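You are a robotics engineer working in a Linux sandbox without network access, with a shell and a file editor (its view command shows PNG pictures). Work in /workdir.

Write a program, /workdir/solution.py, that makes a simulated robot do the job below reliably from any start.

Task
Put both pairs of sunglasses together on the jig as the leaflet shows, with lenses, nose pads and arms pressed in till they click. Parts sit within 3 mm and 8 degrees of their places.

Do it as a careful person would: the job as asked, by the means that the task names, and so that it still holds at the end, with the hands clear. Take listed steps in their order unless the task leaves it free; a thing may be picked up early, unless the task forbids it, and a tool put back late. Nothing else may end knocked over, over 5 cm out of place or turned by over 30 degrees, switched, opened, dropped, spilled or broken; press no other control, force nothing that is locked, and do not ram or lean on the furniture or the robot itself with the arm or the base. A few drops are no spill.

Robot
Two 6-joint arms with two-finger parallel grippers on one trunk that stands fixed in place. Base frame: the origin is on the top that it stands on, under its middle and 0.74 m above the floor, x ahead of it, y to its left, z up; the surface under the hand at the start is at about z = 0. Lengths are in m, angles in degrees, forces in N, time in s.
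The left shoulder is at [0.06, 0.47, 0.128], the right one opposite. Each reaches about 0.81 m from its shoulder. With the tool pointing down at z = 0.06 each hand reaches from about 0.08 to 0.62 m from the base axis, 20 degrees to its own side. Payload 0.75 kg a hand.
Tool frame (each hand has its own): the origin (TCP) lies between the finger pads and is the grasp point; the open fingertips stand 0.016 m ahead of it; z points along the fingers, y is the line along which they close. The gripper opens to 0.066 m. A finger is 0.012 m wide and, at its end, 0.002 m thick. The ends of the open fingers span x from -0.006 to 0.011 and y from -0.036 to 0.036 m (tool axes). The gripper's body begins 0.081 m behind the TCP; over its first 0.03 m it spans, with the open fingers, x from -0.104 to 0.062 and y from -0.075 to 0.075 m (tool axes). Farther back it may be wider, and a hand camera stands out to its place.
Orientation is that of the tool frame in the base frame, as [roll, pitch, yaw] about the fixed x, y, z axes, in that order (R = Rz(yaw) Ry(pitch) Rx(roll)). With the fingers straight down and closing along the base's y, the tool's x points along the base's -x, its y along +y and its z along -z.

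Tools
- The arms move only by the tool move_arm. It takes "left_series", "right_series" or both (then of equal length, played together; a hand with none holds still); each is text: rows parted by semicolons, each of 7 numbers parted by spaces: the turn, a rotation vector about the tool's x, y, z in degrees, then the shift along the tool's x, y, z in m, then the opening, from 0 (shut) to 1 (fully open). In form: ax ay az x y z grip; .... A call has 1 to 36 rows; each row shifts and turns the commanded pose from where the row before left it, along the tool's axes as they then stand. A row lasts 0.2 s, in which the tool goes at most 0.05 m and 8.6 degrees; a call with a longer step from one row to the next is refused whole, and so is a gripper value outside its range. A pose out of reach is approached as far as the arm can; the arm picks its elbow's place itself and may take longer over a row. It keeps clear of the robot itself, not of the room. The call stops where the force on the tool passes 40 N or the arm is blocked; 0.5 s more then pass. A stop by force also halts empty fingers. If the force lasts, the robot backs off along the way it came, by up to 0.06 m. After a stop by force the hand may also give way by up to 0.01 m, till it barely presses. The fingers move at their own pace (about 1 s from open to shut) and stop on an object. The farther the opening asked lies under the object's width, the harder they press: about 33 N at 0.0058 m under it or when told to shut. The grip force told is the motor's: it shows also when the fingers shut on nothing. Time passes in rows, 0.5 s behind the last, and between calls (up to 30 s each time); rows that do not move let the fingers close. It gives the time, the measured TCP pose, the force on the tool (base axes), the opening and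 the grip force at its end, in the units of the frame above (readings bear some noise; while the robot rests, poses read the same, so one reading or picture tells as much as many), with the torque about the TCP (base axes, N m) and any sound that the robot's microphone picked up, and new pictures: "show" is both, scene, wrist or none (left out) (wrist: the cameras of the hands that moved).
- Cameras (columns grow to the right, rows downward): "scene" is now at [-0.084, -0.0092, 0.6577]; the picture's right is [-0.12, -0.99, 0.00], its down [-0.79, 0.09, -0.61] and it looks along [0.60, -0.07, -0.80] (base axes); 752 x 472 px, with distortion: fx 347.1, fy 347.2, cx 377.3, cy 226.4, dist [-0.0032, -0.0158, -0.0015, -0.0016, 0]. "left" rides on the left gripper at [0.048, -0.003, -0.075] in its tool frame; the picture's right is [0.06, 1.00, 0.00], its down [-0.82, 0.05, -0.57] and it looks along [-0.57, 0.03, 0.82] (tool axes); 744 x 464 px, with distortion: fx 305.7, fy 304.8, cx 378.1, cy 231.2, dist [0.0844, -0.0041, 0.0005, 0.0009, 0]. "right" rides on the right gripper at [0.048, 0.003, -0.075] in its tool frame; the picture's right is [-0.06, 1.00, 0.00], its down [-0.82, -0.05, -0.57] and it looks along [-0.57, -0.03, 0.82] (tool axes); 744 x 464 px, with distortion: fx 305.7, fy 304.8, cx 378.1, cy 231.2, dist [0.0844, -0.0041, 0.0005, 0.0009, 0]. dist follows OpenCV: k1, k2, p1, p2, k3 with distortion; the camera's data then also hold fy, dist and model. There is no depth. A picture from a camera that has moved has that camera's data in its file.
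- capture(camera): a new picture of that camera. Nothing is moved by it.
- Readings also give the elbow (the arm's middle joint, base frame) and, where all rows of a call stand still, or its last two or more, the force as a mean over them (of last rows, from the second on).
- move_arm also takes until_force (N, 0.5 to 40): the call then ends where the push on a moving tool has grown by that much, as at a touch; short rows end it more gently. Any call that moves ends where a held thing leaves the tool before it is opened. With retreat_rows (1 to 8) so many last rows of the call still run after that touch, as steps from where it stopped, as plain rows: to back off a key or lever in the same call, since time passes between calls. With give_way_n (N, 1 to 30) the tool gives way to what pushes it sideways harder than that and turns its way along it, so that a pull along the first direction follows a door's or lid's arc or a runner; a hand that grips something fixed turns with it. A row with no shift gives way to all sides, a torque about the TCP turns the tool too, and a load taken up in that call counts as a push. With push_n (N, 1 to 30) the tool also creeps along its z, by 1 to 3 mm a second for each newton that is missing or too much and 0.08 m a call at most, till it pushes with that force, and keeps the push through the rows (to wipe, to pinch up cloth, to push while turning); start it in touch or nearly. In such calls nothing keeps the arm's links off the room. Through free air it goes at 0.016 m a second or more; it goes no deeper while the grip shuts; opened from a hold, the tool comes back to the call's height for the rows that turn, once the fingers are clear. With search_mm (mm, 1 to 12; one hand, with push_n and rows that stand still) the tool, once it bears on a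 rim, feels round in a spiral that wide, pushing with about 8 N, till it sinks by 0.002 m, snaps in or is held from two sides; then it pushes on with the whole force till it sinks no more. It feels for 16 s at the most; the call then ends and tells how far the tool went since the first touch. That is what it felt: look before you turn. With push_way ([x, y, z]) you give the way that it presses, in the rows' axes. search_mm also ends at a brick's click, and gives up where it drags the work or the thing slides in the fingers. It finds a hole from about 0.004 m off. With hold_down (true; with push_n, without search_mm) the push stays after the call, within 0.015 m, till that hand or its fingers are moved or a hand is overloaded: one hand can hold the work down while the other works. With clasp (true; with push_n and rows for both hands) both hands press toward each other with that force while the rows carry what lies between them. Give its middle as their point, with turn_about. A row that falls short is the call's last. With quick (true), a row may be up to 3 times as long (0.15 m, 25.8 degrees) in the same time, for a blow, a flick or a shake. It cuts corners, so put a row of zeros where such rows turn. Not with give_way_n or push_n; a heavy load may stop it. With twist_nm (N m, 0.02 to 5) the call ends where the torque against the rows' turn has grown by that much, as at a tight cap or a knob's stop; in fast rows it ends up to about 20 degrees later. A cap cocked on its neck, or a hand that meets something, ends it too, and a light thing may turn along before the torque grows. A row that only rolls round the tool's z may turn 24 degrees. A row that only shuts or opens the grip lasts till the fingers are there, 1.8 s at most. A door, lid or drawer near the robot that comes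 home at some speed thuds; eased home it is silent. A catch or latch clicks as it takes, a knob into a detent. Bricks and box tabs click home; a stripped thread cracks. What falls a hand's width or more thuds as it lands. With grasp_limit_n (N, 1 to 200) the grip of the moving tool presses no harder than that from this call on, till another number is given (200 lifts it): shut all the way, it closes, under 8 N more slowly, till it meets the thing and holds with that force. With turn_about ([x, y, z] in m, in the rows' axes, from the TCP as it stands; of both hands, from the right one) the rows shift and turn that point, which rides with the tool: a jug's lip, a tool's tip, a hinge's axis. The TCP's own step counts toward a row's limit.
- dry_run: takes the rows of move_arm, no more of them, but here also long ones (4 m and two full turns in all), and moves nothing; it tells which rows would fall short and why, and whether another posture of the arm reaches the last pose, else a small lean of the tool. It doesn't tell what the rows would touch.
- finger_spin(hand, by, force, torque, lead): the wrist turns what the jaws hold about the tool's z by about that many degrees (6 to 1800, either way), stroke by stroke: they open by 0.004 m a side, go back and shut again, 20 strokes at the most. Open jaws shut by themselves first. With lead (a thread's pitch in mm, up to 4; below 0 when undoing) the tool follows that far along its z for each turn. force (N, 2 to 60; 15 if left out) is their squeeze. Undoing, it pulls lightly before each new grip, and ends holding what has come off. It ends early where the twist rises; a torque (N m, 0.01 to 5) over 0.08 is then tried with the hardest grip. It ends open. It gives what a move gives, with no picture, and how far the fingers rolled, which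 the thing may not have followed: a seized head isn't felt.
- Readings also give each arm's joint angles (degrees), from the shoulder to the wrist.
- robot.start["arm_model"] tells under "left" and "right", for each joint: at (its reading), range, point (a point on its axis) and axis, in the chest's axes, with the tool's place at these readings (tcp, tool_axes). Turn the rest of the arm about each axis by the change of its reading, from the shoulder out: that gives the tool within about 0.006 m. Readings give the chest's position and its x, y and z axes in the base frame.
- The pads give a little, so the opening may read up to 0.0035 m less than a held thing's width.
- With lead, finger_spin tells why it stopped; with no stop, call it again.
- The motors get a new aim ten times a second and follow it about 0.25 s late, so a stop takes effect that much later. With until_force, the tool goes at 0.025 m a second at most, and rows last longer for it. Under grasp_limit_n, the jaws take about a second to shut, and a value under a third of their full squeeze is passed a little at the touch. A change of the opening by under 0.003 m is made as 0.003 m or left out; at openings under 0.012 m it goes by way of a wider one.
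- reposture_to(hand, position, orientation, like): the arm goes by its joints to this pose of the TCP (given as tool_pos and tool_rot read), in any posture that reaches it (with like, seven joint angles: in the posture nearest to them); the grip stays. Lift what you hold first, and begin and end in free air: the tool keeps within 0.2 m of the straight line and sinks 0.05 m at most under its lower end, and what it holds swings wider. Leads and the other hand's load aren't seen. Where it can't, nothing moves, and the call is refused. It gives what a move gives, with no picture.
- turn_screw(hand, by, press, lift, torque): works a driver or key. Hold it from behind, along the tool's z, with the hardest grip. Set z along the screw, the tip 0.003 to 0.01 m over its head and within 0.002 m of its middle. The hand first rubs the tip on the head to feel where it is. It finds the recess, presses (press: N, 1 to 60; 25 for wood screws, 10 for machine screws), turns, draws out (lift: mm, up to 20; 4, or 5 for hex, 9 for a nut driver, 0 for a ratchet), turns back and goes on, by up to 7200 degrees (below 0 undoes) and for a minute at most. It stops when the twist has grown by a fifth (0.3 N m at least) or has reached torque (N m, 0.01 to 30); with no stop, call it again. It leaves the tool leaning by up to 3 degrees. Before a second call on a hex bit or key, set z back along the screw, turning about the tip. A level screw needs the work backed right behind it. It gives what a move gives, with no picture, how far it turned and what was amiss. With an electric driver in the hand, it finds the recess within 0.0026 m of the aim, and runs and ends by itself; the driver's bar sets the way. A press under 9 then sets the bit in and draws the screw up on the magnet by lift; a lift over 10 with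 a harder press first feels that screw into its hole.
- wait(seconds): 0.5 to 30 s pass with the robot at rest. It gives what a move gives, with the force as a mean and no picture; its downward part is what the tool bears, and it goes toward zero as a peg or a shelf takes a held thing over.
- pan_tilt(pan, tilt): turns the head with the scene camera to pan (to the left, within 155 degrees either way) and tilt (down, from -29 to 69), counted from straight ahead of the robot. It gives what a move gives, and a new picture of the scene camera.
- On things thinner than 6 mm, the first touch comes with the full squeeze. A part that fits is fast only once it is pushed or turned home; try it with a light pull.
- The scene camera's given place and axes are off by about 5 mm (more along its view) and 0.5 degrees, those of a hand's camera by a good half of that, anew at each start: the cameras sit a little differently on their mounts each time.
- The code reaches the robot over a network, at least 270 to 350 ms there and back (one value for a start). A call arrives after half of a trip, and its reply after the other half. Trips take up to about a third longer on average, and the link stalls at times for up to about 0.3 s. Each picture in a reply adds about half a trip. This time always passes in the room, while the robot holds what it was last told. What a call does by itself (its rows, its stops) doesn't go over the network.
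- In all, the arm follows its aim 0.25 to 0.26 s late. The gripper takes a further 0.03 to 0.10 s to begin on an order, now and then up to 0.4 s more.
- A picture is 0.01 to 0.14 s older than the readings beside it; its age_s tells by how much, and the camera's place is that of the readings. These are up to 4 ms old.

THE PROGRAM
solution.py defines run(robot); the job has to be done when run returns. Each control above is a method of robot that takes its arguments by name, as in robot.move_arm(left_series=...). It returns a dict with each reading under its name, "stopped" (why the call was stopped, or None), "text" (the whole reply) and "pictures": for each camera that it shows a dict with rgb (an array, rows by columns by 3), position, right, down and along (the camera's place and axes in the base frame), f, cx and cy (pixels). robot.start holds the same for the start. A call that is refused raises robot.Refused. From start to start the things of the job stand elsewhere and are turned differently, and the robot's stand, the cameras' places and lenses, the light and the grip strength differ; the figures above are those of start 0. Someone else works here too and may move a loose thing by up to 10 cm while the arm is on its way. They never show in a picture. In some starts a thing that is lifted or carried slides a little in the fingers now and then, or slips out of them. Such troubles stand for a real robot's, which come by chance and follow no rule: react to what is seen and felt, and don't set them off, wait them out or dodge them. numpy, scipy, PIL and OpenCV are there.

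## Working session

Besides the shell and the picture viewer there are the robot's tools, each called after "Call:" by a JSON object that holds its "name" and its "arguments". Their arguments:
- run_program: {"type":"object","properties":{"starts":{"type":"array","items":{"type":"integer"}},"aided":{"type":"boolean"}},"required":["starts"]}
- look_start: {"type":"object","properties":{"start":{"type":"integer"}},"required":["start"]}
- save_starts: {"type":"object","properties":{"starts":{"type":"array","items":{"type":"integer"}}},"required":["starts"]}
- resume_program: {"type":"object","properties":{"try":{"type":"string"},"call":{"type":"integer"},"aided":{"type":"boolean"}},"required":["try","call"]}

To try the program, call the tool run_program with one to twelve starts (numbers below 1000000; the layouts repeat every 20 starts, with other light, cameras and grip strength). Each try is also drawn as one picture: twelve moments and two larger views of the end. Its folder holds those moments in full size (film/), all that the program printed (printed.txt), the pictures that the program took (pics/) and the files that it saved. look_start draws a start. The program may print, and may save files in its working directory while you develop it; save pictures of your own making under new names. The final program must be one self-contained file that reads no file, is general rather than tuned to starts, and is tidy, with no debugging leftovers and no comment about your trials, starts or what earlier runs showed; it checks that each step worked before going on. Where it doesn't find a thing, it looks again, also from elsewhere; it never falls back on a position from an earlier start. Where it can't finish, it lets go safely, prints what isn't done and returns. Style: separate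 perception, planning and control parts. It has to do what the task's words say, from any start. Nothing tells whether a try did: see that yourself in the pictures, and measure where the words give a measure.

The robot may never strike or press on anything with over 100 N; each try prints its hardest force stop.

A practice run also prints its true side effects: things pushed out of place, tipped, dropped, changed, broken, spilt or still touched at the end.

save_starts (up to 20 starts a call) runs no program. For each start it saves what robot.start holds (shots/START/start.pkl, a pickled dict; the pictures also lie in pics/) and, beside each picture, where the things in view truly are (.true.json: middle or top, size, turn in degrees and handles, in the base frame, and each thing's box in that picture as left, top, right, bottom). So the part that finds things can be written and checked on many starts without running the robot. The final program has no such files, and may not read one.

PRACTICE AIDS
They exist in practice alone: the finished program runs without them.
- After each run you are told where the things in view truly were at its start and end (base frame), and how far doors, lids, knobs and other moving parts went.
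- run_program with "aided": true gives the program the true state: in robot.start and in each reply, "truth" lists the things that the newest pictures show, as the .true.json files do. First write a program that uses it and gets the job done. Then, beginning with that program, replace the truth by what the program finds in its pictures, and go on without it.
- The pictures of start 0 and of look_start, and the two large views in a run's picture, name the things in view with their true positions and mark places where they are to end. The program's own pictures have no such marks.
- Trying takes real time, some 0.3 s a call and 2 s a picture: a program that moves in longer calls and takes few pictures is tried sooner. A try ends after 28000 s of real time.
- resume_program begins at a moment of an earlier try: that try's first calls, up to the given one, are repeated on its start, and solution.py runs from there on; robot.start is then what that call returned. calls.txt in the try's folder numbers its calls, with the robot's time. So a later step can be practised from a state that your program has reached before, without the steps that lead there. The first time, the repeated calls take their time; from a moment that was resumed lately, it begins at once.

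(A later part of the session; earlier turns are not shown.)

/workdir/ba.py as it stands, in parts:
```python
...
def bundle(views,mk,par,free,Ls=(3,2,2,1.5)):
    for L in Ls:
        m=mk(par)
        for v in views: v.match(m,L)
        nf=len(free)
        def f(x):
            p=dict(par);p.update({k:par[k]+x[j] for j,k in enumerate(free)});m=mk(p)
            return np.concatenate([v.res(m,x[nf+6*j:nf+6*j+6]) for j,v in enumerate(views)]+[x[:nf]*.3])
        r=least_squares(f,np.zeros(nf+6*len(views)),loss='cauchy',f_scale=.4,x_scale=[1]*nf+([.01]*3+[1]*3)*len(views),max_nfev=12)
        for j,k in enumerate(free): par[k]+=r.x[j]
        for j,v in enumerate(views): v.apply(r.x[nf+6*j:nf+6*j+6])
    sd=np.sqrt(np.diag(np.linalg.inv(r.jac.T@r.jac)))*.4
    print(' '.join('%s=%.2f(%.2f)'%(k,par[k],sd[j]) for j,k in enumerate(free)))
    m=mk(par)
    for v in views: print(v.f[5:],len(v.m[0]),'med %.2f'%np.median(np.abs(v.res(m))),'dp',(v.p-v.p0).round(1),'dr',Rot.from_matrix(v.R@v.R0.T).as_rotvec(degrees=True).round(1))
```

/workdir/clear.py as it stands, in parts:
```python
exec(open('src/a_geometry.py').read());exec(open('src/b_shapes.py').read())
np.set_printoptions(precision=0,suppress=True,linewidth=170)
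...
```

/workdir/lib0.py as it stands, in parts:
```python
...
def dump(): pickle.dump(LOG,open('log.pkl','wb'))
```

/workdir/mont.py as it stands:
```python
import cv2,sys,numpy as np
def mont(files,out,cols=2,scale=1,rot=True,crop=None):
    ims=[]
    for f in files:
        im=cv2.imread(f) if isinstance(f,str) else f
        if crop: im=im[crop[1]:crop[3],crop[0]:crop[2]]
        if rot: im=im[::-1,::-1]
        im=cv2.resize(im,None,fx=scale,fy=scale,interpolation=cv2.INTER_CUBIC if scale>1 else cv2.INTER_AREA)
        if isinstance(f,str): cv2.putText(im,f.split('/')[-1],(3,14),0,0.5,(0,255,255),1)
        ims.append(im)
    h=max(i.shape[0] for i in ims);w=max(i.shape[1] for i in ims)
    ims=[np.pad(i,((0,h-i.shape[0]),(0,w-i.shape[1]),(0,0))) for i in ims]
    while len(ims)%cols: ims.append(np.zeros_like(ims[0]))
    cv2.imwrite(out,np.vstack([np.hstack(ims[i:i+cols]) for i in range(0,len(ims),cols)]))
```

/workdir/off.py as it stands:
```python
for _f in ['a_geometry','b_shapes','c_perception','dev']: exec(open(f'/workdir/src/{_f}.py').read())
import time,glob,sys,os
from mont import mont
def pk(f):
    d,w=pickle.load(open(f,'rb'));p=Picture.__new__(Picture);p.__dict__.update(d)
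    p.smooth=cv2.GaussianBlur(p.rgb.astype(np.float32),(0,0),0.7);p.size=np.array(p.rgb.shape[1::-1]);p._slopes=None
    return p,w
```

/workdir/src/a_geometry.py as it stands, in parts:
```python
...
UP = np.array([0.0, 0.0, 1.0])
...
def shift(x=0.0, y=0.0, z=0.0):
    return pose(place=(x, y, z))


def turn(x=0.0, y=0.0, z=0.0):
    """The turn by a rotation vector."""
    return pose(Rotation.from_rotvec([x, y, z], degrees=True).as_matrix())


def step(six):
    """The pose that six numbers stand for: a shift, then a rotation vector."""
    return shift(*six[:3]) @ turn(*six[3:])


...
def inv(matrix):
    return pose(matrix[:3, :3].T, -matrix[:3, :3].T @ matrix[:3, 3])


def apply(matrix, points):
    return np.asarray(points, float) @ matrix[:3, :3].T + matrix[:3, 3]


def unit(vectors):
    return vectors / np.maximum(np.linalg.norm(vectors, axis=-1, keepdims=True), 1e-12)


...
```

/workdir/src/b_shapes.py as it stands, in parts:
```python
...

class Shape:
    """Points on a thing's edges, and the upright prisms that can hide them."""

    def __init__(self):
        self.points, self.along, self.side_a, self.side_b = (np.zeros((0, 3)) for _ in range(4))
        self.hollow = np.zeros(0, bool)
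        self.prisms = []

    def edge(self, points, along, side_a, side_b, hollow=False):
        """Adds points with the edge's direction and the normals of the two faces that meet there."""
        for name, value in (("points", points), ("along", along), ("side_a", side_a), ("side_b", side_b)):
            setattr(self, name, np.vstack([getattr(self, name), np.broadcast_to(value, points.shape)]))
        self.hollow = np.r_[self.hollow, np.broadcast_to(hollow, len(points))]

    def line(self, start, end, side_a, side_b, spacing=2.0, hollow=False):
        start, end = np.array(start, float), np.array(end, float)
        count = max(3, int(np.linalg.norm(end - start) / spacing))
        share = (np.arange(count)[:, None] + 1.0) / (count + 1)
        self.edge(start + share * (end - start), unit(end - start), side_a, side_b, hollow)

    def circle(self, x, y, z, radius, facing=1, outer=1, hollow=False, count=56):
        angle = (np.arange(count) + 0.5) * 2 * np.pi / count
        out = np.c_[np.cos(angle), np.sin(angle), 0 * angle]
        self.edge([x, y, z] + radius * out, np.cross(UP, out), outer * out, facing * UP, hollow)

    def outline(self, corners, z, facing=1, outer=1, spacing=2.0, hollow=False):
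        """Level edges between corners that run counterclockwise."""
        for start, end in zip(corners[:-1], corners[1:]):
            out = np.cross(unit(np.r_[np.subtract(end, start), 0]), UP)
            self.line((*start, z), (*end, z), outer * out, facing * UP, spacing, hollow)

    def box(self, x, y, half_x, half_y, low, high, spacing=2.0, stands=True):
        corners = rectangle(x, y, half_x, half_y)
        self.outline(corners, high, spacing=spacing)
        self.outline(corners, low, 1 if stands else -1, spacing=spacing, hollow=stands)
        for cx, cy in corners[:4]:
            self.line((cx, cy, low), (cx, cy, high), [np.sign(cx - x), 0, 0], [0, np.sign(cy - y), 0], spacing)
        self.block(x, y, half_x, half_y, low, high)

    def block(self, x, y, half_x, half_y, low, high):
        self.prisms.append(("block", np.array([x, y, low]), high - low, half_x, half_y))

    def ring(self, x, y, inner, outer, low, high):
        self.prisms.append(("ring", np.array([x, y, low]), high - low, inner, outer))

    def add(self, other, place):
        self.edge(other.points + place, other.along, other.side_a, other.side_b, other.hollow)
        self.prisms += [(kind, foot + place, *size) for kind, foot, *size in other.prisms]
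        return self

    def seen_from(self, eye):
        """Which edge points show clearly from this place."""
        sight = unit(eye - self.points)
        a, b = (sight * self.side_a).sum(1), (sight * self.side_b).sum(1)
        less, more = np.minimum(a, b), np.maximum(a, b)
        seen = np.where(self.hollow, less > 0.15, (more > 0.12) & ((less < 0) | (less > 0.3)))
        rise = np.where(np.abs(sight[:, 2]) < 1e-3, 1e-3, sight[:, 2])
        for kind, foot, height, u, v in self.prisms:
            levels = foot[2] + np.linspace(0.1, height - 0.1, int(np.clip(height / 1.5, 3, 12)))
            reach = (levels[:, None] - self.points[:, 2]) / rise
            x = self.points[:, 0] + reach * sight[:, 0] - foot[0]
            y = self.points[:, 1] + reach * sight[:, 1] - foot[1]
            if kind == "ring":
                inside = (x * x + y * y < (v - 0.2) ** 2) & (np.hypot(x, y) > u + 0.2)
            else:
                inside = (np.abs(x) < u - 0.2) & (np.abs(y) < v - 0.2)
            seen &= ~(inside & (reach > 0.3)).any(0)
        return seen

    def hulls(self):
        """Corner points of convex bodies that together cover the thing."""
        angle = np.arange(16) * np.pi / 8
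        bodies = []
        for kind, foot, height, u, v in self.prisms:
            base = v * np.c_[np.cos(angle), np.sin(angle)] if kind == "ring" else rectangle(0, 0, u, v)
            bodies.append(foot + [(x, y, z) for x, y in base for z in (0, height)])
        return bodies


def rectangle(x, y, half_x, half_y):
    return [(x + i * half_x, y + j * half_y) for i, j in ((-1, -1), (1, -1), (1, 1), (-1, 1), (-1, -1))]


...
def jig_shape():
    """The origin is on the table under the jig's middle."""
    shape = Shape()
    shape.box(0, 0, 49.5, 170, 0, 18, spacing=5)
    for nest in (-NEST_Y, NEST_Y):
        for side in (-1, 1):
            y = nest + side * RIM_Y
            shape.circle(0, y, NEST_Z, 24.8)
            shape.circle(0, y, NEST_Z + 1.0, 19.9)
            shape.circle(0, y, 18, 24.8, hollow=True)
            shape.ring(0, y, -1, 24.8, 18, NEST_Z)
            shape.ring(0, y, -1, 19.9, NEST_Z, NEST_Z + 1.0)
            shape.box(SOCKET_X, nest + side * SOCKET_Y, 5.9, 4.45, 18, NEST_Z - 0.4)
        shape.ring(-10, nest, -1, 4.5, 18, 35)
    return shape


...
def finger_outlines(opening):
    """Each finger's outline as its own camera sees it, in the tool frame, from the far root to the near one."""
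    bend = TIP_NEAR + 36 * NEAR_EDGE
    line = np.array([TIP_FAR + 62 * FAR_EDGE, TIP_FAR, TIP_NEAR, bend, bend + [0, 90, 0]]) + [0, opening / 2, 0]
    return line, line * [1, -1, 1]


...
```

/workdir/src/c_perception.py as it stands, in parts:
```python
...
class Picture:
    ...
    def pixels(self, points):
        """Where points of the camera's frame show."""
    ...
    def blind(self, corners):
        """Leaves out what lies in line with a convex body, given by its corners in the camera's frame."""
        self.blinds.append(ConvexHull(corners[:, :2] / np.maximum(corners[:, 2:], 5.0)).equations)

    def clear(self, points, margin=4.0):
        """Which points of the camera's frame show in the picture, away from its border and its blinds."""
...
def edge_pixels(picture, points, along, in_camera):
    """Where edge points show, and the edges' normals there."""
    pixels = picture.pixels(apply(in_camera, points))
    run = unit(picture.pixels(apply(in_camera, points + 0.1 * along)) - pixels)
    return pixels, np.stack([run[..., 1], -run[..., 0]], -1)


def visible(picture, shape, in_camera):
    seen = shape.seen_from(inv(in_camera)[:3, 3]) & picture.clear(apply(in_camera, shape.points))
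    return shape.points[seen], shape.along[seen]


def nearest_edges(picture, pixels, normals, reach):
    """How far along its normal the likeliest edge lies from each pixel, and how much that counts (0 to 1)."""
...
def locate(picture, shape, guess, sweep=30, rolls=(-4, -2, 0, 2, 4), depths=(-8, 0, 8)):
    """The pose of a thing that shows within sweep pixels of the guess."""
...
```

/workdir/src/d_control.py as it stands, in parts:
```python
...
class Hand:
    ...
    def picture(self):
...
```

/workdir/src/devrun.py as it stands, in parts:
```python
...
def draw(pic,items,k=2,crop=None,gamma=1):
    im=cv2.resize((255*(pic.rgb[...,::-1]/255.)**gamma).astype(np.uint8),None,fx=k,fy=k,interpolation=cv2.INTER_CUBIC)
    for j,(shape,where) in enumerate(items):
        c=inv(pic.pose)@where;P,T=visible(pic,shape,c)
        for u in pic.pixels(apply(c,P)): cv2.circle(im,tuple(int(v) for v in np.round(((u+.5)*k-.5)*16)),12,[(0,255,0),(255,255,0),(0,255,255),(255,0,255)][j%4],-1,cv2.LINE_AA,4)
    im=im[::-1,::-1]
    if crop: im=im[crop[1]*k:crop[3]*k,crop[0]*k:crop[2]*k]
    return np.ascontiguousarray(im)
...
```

View /workdir/pics/a.png

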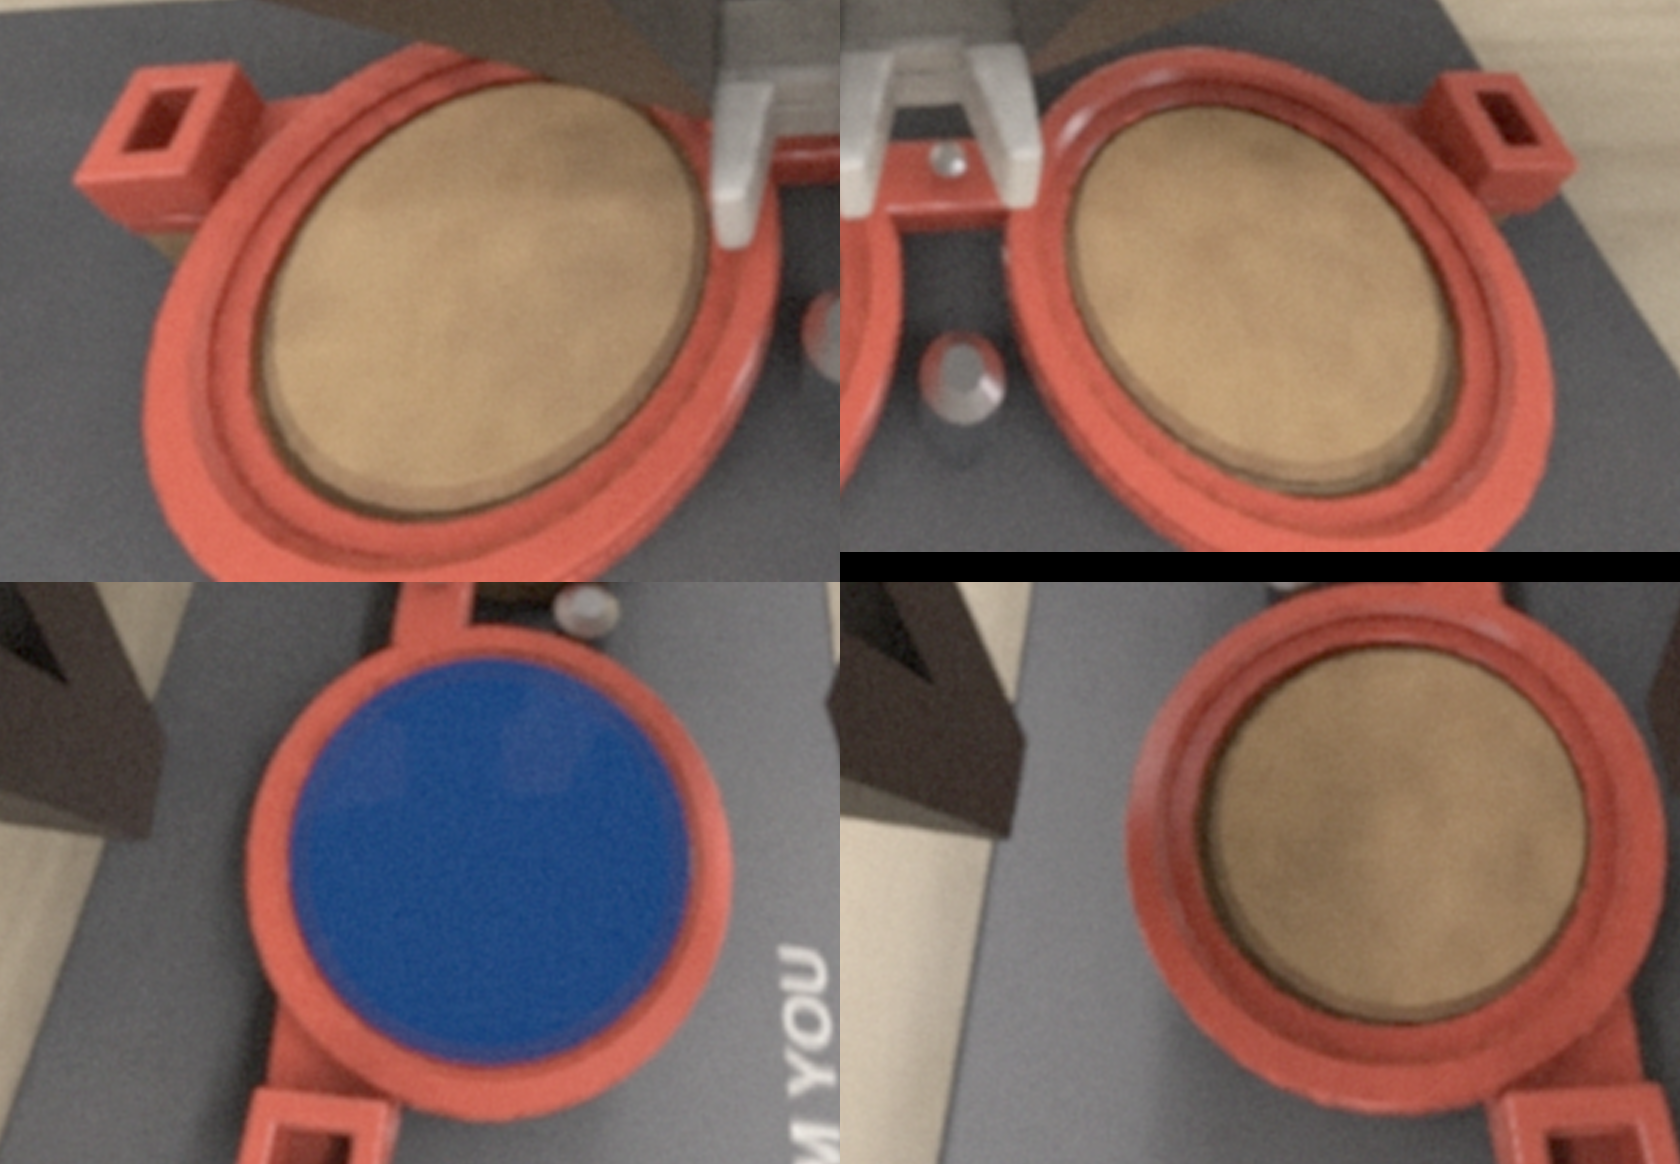

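View /workdir/pics/b.png

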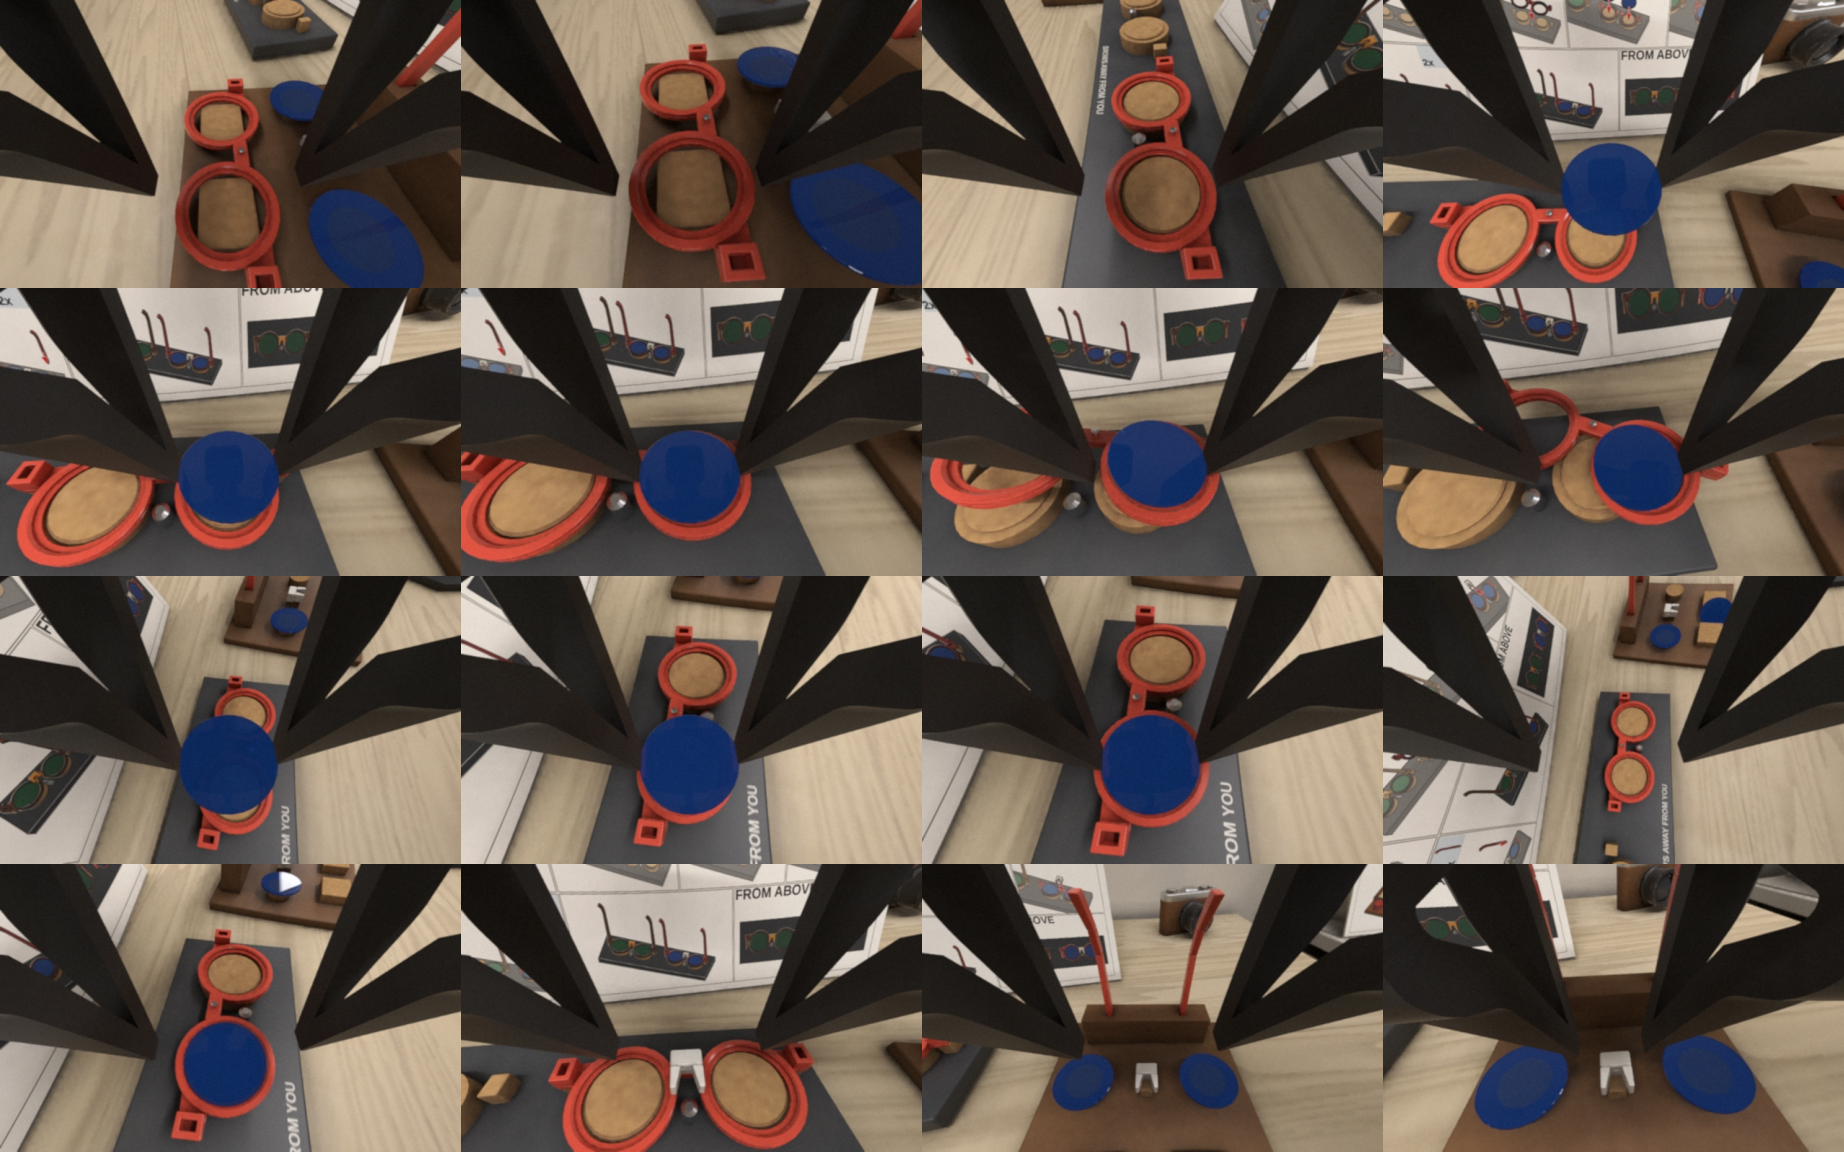

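```bash
cd /workdir && cp -r src src_v1 && python - <<'E'
import re
s=open('src/b_shapes.py').read()
a=s.index('class Shape:');b=s.index('def rectangle')
new='''class Shape:
    """Points on a thing's edges, and the upright prisms that can hide them."""

    def __init__(self):
        self.points, self.along, self.side_a, self.side_b, self.rounding = (np.zeros((0, 3)) for _ in range(5))
        self.prisms = []

    def edge(self, *values):
        """Adds points, the edge's direction, the normals of its two faces and its radius (below 0: a hollow edge)."""
        for name, value in zip(("points", "along", "side_a", "side_b", "rounding"), values):
            setattr(self, name, np.vstack([getattr(self, name), np.broadcast_to(value, values[0].shape)]))

    def line(self, start, end, side_a, side_b, spacing=2.0, rounding=0.0):
        start, end = np.array(start, float), np.array(end, float)
        count = max(3, int(np.linalg.norm(end - start) / spacing))
        share = (np.arange(count)[:, None] + 1.0) / (count + 1)
        self.edge(start + share * (end - start), unit(end - start), side_a, side_b, rounding)

    def circle(self, x, y, z, radius, facing=1, outer=1, rounding=0.0, count=56):
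        angle = (np.arange(count) + 0.5) * 2 * np.pi / count
        out = np.c_[np.cos(angle), np.sin(angle), 0 * angle]
        self.edge([x, y, z] + radius * out, np.cross(UP, out), outer * out, facing * UP, rounding)

    def outline(self, corners, z, facing=1, outer=1, spacing=2.0, rounding=0.0):
        """Level edges between corners that run counterclockwise."""
        for start, end in zip(corners[:-1], corners[1:]):
            out = np.cross(unit(np.r_[np.subtract(end, start), 0]), UP)
            self.line((*start, z), (*end, z), outer * out, facing * UP, spacing, rounding)

    def box(self, x, y, half_x, half_y, low, high, spacing=2.0, rounding=0.0, stands=True):
        corners = rectangle(x, y, half_x, half_y)
        self.outline(corners, high, spacing=spacing, rounding=rounding)
        self.outline(corners, low, 1 if stands else -1, spacing=spacing, rounding=HOLLOW if stands else rounding)
        for cx, cy in corners[:4]:
            self.line((cx, cy, low), (cx, cy, high), [np.sign(cx - x), 0, 0], [0, np.sign(cy - y), 0], spacing, rounding)
        self.block(x, y, half_x, half_y, low, high)

    def block(self, x, y, half_x, half_y, low, high):
        self.prisms.append(("block", np.array([x, y, low]), high - low, half_x, half_y))

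    def ring(self, x, y, inner, outer, low, high):
        self.prisms.append(("ring", np.array([x, y, low]), high - low, inner, outer))

    def add(self, other, place):
        self.edge(other.points + place, other.along, other.side_a, other.side_b, other.rounding)
        self.prisms += [(kind, foot + place, *size) for kind, foot, *size in other.prisms]
        return self

    def contour(self, eye):
        """Where the edges seem to lie from this place, which on a rounded one depends on the line of sight."""
        sight, both = unit(eye - self.points), self.side_a + self.side_b
        grazing = unit(np.cross(self.along, sight))
        grazing *= np.sign((grazing * both).sum(1))[:, None]
        in_full_view = np.minimum((sight * self.side_a).sum(1), (sight * self.side_b).sum(1)) > 0
        return self.points + np.maximum(self.rounding, 0) * (np.where(in_full_view[:, None], unit(both), grazing) - both)

    def seen_from(self, eye):
        """Which edge points show clearly from this place."""
        sight = unit(eye - self.points)
        a, b = (sight * self.side_a).sum(1), (sight * self.side_b).sum(1)
        less, more = np.minimum(a, b), np.maximum(a, b)
        seen = np.where(self.rounding[:, 0] < 0, less > 0.15, (more > 0.12) & ((less < 0) | (less > 0.3)))
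        rise = np.where(np.abs(sight[:, 2]) < 1e-3, 1e-3, sight[:, 2])
        for kind, foot, height, u, v in self.prisms:
            levels = foot[2] + np.linspace(0.1, height - 0.1, int(np.clip(height / 1.5, 3, 12)))
            reach = (levels[:, None] - self.points[:, 2]) / rise
            x = self.points[:, 0] + reach * sight[:, 0] - foot[0]
            y = self.points[:, 1] + reach * sight[:, 1] - foot[1]
            if kind == "ring":
                inside = (x * x + y * y < (v - 0.2) ** 2) & (np.hypot(x, y) > u + 0.2)
            else:
                inside = (np.abs(x) < u - 0.2) & (np.abs(y) < v - 0.2)
            seen &= ~(inside & (reach > 0.3)).any(0)
        return seen

    def hulls(self):
        """Corner points of convex bodies that together cover the thing."""
        angle = np.arange(16) * np.pi / 8
        bodies = []
        for kind, foot, height, u, v in self.prisms:
            base = v * np.c_[np.cos(angle), np.sin(angle)] if kind == "ring" else rectangle(0, 0, u, v)
            bodies.append(foot + [(x, y, z) for x, y in base for z in (0, height)])
        return bodies


'''
s=s[:a]+'HOLLOW = -1.0\n\n\n'+new+s[b:]
s=s.replace('hollow=True','rounding=HOLLOW')
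s+='''

def finger_bodies(opening):
    """Convex bodies that together cover the fingers in their camera's picture."""
    return [body for root, far, near, bend, beyond in finger_outlines(opening)
            for body in (np.array([root, far, near, bend]), np.array([root, bend, beyond, root + beyond - bend]))]
'''
open('src/b_shapes.py','w').write(s)
s=open('src/c_perception.py').read()
s=s.replace('''    seen = shape.seen_from(inv(in_camera)[:3, 3]) & picture.clear(apply(in_camera, shape.points))
    return shape.points[seen], shape.along[seen]''','''    eye = inv(in_camera)[:3, 3]
    seen = shape.seen_from(eye) & picture.clear(apply(in_camera, shape.points))
    return shape.contour(eye)[seen], shape.along[seen]''')
open('src/c_perception.py','w').write(s)
E
cat > bun.py <<'E'
from off import *
MOUNT0=step([41.14,3.26,-67.94,-26.8,-28.67,90.48])
def reblind(p,op,mount=MOUNT0,extra=True):
    rest=p.blinds[2:];p.blinds=[]
    for b in finger_bodies(op): p.blind(apply(inv(mount),b))
    if extra: p.blinds+=rest
def bundle(views,par,free,reaches=(3,3,2,2,2,1.5,1.5),prior=1.0):
    """views: [pic, pose, builder(par)]"""
    p0=dict(par);nf=len(free)
    for reach in reaches:
        H=np.zeros((nf,nf));G=np.zeros(nf);back=[];cache={}
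        for v in views:
            pic,w,mk=v
            if mk not in cache: cache[mk]=[mk(par)]+[mk({**par,k:par[k]+1e-3}) for k in free]
            sh=cache[mk];c=inv(pic.pose)@w;eye=inv(c)[:3,3]
            seen=sh[0].seen_from(eye)&pic.clear(apply(c,sh[0].points));P=sh[0].contour(eye)[seen];T=sh[0].along[seen]
            uv,n=edge_pixels(pic,P,T,c);off,wt=nearest_edges(pic,uv,n,reach)
            A=np.array([((pic.pixels(apply(c,s.contour(eye)[seen]))-uv)*n).sum(1)/1e-3 if len(s.points)==len(seen) else 0*off for s in sh[1:]]).T
            B=np.array([((pic.pixels(apply(c@step(1e-3*e),P))-uv)*n).sum(1)/1e-3 for e in np.eye(6)]).T
            W=wt**2/(1+(off/(reach/4))**2)
            BB=np.linalg.inv(B.T@(B*W[:,None])+np.eye(6)*.01);AB=A.T@(B*W[:,None]);gb=B.T@(W*off)
            H+=A.T@(A*W[:,None])-AB@BB@AB.T;G+=A.T@(W*off)-AB@BB@gb;back.append((BB,AB,gb,((np.abs(off)<.9)&(wt>0)).mean(),len(off),np.median(np.abs(off[wt>0]))))
        d=np.linalg.solve(H+np.eye(nf)*prior,G-prior*np.array([par[k]-p0[k] for k in free]))
        for k,x in zip(free,d): par[k]+=x
        for v,(BB,AB,gb,*_) in zip(views,back): v[1]=v[1]@step(BB@(gb-AB.T@d))
    sd=np.sqrt(np.diag(np.linalg.inv(H+np.eye(nf)*prior)))*.5
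    print(' '.join('%s=%.2f(%.2f)'%(k,par[k],s) for k,s in zip(free,sd)))
    print(' '.join('%.2f/%d/%.2f'%b[3:] for b in back))
E
python - <<'E'
import json,glob
for r in ['011','012','021','022','023','024']:
    print(r,[f.split('/')[-1][:-4] for f in sorted(glob.glob(f'/workdir/runs/{r}_start0/pics/*.png'))])
print(open('/workdir/runs/011_start0/pics/'+sorted(glob.glob('/workdir/runs/011_start0/pics/*.json'))[0].split('/')[-1]).read())
E
grep -n "grip\|opening" runs/011_start0/printed.txt runs/012_start0/printed.txt runs/021_start0/printed.txt | head
```

```text
011 ['000_left', '000_right', '000_scene', '001_right', '004_right', '007_right', '009_right', '025_right', '029_right', '032_right', '046_right', '098_right', '102_right']
012 ['103_right', '107_right', '109_right', '143_right', '176_right', '178_right', '181_right', '194_right', '223_right', '226_right', '266_right']
021 ['104_right', '108_right', '111_right', '116_right', '123_right', '125_right', '127_right', '135_right', '157_right']
022 ['158_right', '161_right', '165_right', '180_right']
023 ['160_right', '164_right', '178_right']
024 ['104_right', '107_right', '111_right', '115_right', '122_right', '125_right', '127_right', '133_right', '151_right', '153_right', '159_right', '167_right', '169_right', '171_right', '175_left', '177_left']
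{"position": [0.2812, 0.314, 0.3394], "right": [-0.0591, 0.9982, 0.0093], "down": [0.8226, 0.0433, 0.5668], "along": [0.5654, 0.0412, -0.8237], "f": 305.7, "cx": 378.1, "cy": 231.2, "fy": 304.8, "dist": [0.0844, -0.0041, 0.0005, 0.0009, 0], "model": "radial", "age_s": 0.04}
runs/011_start0/printed.txt:8:grip 54.1 33.0 []
runs/012_start0/printed.txt:9:grip 44.8 16.1 [] [ 0.32 -1.38  0.57  0.25  0.79  0.2 ]
runs/021_start0/printed.txt:8:grip 44.4 13.0 [-1.09  0.38 -0.24  0.2  -0.39  0.19]
```

```bash
cd /workdir && cat > t.py <<'E'
from bun import *
par=dict(e=33.7,R=27.5,H=5,rr=.6,rb=.6,rc=24.3,rs=23.1,zs=3.8,ri=20.9,zl=2.5,sx=13,sy=65.8,sa=6.25,sb=4.8,sz=10.4,sr=.4,ha=3.5,hb=2,b0=6.5,b1=15.4,bz=5,
 D=50,W=170,pz=18,pr=1,nest=85.8,nr=24.8,nz=30,nrr=.5,dr=19.3,dz=31.3,ka=5.9,kb=4.45,kz=29.8,kr=.4,lr=22.8,lz=5.5,lrr=.3)
for r in ('a','b','c','d'): par.update({r+'x':0,r+'y':0,r+'t':0})
def front(p):
    g=type('P',(),p);s=Shape()
    for side in (-1,1):
        y=side*g.e
        s.circle(0,y,g.H,g.R,rounding=g.rr);s.circle(0,y,0,g.R,facing=-1,rounding=g.rb)
        s.circle(0,y,g.H,g.rc,outer=-1)
        s.circle(0,y,g.zl,g.ri,outer=-1)
        s.ring(0,y,g.rc,g.R,0,g.H);s.ring(0,y,g.ri,g.R,0,g.zl)
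        s.box(g.sx,side*g.sy,g.sa,g.sb,0,g.sz,stands=False,rounding=g.sr,spacing=1.3)
        s.outline(rectangle(g.sx,side*g.sy,g.ha,g.hb),g.sz+.01,outer=-1,spacing=1.1)
        s.block(g.sx,side*61,6.25,3,0,g.H)
    s.outline([(g.b1,-8),(g.b1,8)],g.bz,rounding=g.rr,spacing=1.5);s.outline([(g.b0,6),(g.b0,-6)],g.bz,rounding=g.rr,spacing=1.3)
    s.block(11,0,4.5,12,0,g.bz);return s
def jig(p):
    g=type('P',(),p);s=Shape();s.box(0,0,g.D,g.W,0,g.pz,spacing=4.3,rounding=g.pr)
    for n in (-g.nest,g.nest):
        for side in (-1,1):
            y=n+side*g.e
            s.circle(0,y,g.nz,g.nr,rounding=g.nrr);s.circle(0,y,g.dz,g.dr);s.circle(0,y,g.pz,g.nr,rounding=HOLLOW)
            s.ring(0,y,-1,g.nr,g.pz,g.nz);s.ring(0,y,-1,g.dr,g.nz,g.dz)
            s.box(g.sx,n+side*g.sy,g.ka,g.kb,g.pz,g.kz,rounding=g.kr,spacing=2.1)
        s.ring(-10,n,-1,4.5,18,35)
    return s
def both(r,lens=False,pad=False):
    def mk(p):
        f=front(p);T=shift(p[r+'x'],p[r+'y'])@turn(z=p[r+'t']);f.points=apply(T,f.points)
        if lens:
            f.circle(p[r+'x'],p[r+'y']+p['e'],p['lz'],p['lr'],rounding=p['lrr']);f.ring(0,p['e'],-1,p['lr']+1.5,2.5,p['lz']-.1) 
        if pad: f.block(6,0,12,9,7,16)
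        return jig(p).add(f,[0,-p['nest'],p['nz']])
    return mk
A,B,C,D=both('a'),both('b'),both('c'),both('d')
L=[('011/jig5',66,A,0),('012/jig0',44.8,B,0),('012/jig1',44.8,B,0),('012/jig2',44.8,B,0),('021/jig0',44.4,C,0),('021/jig1',44.4,C,0),('021/jig2',44.4,C,0),
('024/jig0',16.3,D,0),('024/jig1',16.3,D,0),('024/jig2',16.3,D,0),('024/f5',66,both('d',pad=True),1),('023/f5',66,both('c',lens=True),1),
('011/jig0',54,jig,0),('011/jig1',54,jig,0),('011/jig2',54,jig,0),('011/b0',66,front,2),('011/b1',66,front,2),('011/b2',66,front,2)]
V=[]
for f,op,mk,k in L:
    p,w=pk('runs/%s_start0/%s.pkl'%tuple(f.split('/')));reblind(p,op);w=w[0]
    if k==1: w=w@shift(0,85.8,-30)
    if k==2 and w[2,3]<12: w=w@shift(-55.2,0,20.4)
    ft=locate(p,mk(par),w,16,(-2,-1,0,1,2),(-6,-4,-2,0,2,4,6));print(f,'%.2f'%ft.share,ft.count);V.append([p,ft.pose,mk])
bundle(V,par,[k for k in par if k not in ('rs','zs','W','nz')],prior=2)
bundle(V,par,[k for k in par if k not in ('rs','zs','W','nz')],prior=2)
pickle.dump(par,open('par.pkl','wb'))
mont([draw(V[i][0],[(V[i][2](par),V[i][1])],2,c) for i,c in ((8,(100,240,660,464)),(6,(220,40,520,464)),(10,(100,240,660,464)),(17,(220,40,520,464)))][::1],'pics/a.png',2,1,False)
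E
python t.py
```

```text
011/jig5 0.67 516
012/jig0 0.69 256
012/jig1 0.65 188
012/jig2 0.75 165
021/jig0 0.77 223
021/jig1 0.71 264
021/jig2 0.69 273
024/jig0 0.75 207
024/jig1 0.62 357
024/jig2 0.66 337
024/f5 0.66 363
023/f5 0.75 376
011/jig0 0.75 493
011/jig1 0.84 267
011/jig2 0.86 250
011/b0 0.88 306
011/b1 0.80 280
011/b2 0.78 300
e=33.61(0.02) R=27.62(0.02) H=5.37(0.06) rr=0.25(0.06) rb=0.58(0.10) rc=24.44(0.02) ri=20.98(0.02) zl=2.61(0.05) sx=13.10(0.02) sy=65.75(0.04) sa=6.30(0.02) sb=4.83(0.01) sz=10.57(0.05) sr=0.25(0.06) ha=3.57(0.02) hb=2.06(0.01) b0=6.61(0.09) b1=15.72(0.05) bz=4.86(0.17) D=49.97(0.05) pz=18.17(0.07) pr=2.26(0.22) nest=85.08(0.06) nr=24.54(0.04) nrr=0.50(0.35) dr=19.87(0.02) dz=31.86(0.05) ka=5.77(0.05) kb=4.53(0.05) kz=29.92(0.07) kr=0.21(0.16) lr=23.09(0.06) lz=5.18(0.24) lrr=0.53(0.29) ax=-0.44(0.04) ay=0.12(0.06) at=-0.36(0.03) bx=-0.29(0.05) by=-0.11(0.04) bt=-0.21(0.05) cx=-0.46(0.04) cy=0.06(0.05) ct=0.05(0.03) dx=-0.27(0.02) dy=-0.08(0.02) dt=-0.28(0.02)
0.86/746/0.22 0.87/379/0.19 0.87/283/0.22 0.76/212/0.25 0.83/290/0.37 0.83/386/0.26 0.83/397/0.23 0.93/274/0.16 0.91/575/0.25 0.88/500/0.31 0.86/546/0.23 0.84/505/0.22 0.67/538/0.26 0.83/270/0.18 0.87/263/0.18 0.86/345/0.20 0.85/348/0.20 0.84/407/0.22
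e=33.54(0.02) R=27.56(0.02) H=5.41(0.06) rr=0.24(0.06) rb=0.62(0.10) rc=24.40(0.02) ri=20.94(0.02) zl=2.65(0.06) sx=13.08(0.02) sy=65.62(0.04) sa=6.30(0.02) sb=4.82(0.01) sz=10.59(0.06) sr=0.27(0.06) ha=3.57(0.02) hb=2.06(0.01) b0=6.65(0.09) b1=15.72(0.05) bz=4.80(0.17) D=50.07(0.04) pz=18.35(0.07) pr=2.99(0.22) nest=84.90(0.05) nr=24.47(0.03) nrr=-0.42(0.17) dr=19.94(0.02) dz=31.81(0.05) ka=5.75(0.04) kb=4.53(0.05) kz=29.90(0.07) kr=0.14(0.16) lr=23.13(0.06) lz=5.07(0.24) lrr=0.61(0.29) ax=-0.55(0.04) ay=0.20(0.06) at=-0.37(0.03) bx=-0.45(0.05) by=-0.12(0.04) bt=-0.31(0.05) cx=-0.54(0.03) cy=-0.25(0.05) ct=0.03(0.03) dx=-0.32(0.03) dy=-0.09(0.02) dt=-0.30(0.02)
0.85/770/0.22 0.87/377/0.17 0.88/285/0.19 0.80/214/0.31 0.84/288/0.36 0.85/385/0.24 0.84/395/0.25 0.91/272/0.18 0.90/571/0.22 0.87/502/0.29 0.87/542/0.23 0.85/505/0.19 0.69/661/0.41 0.82/323/0.23 0.81/286/0.20 0.85/346/0.20 0.85/348/0.20 0.84/407/0.22
```

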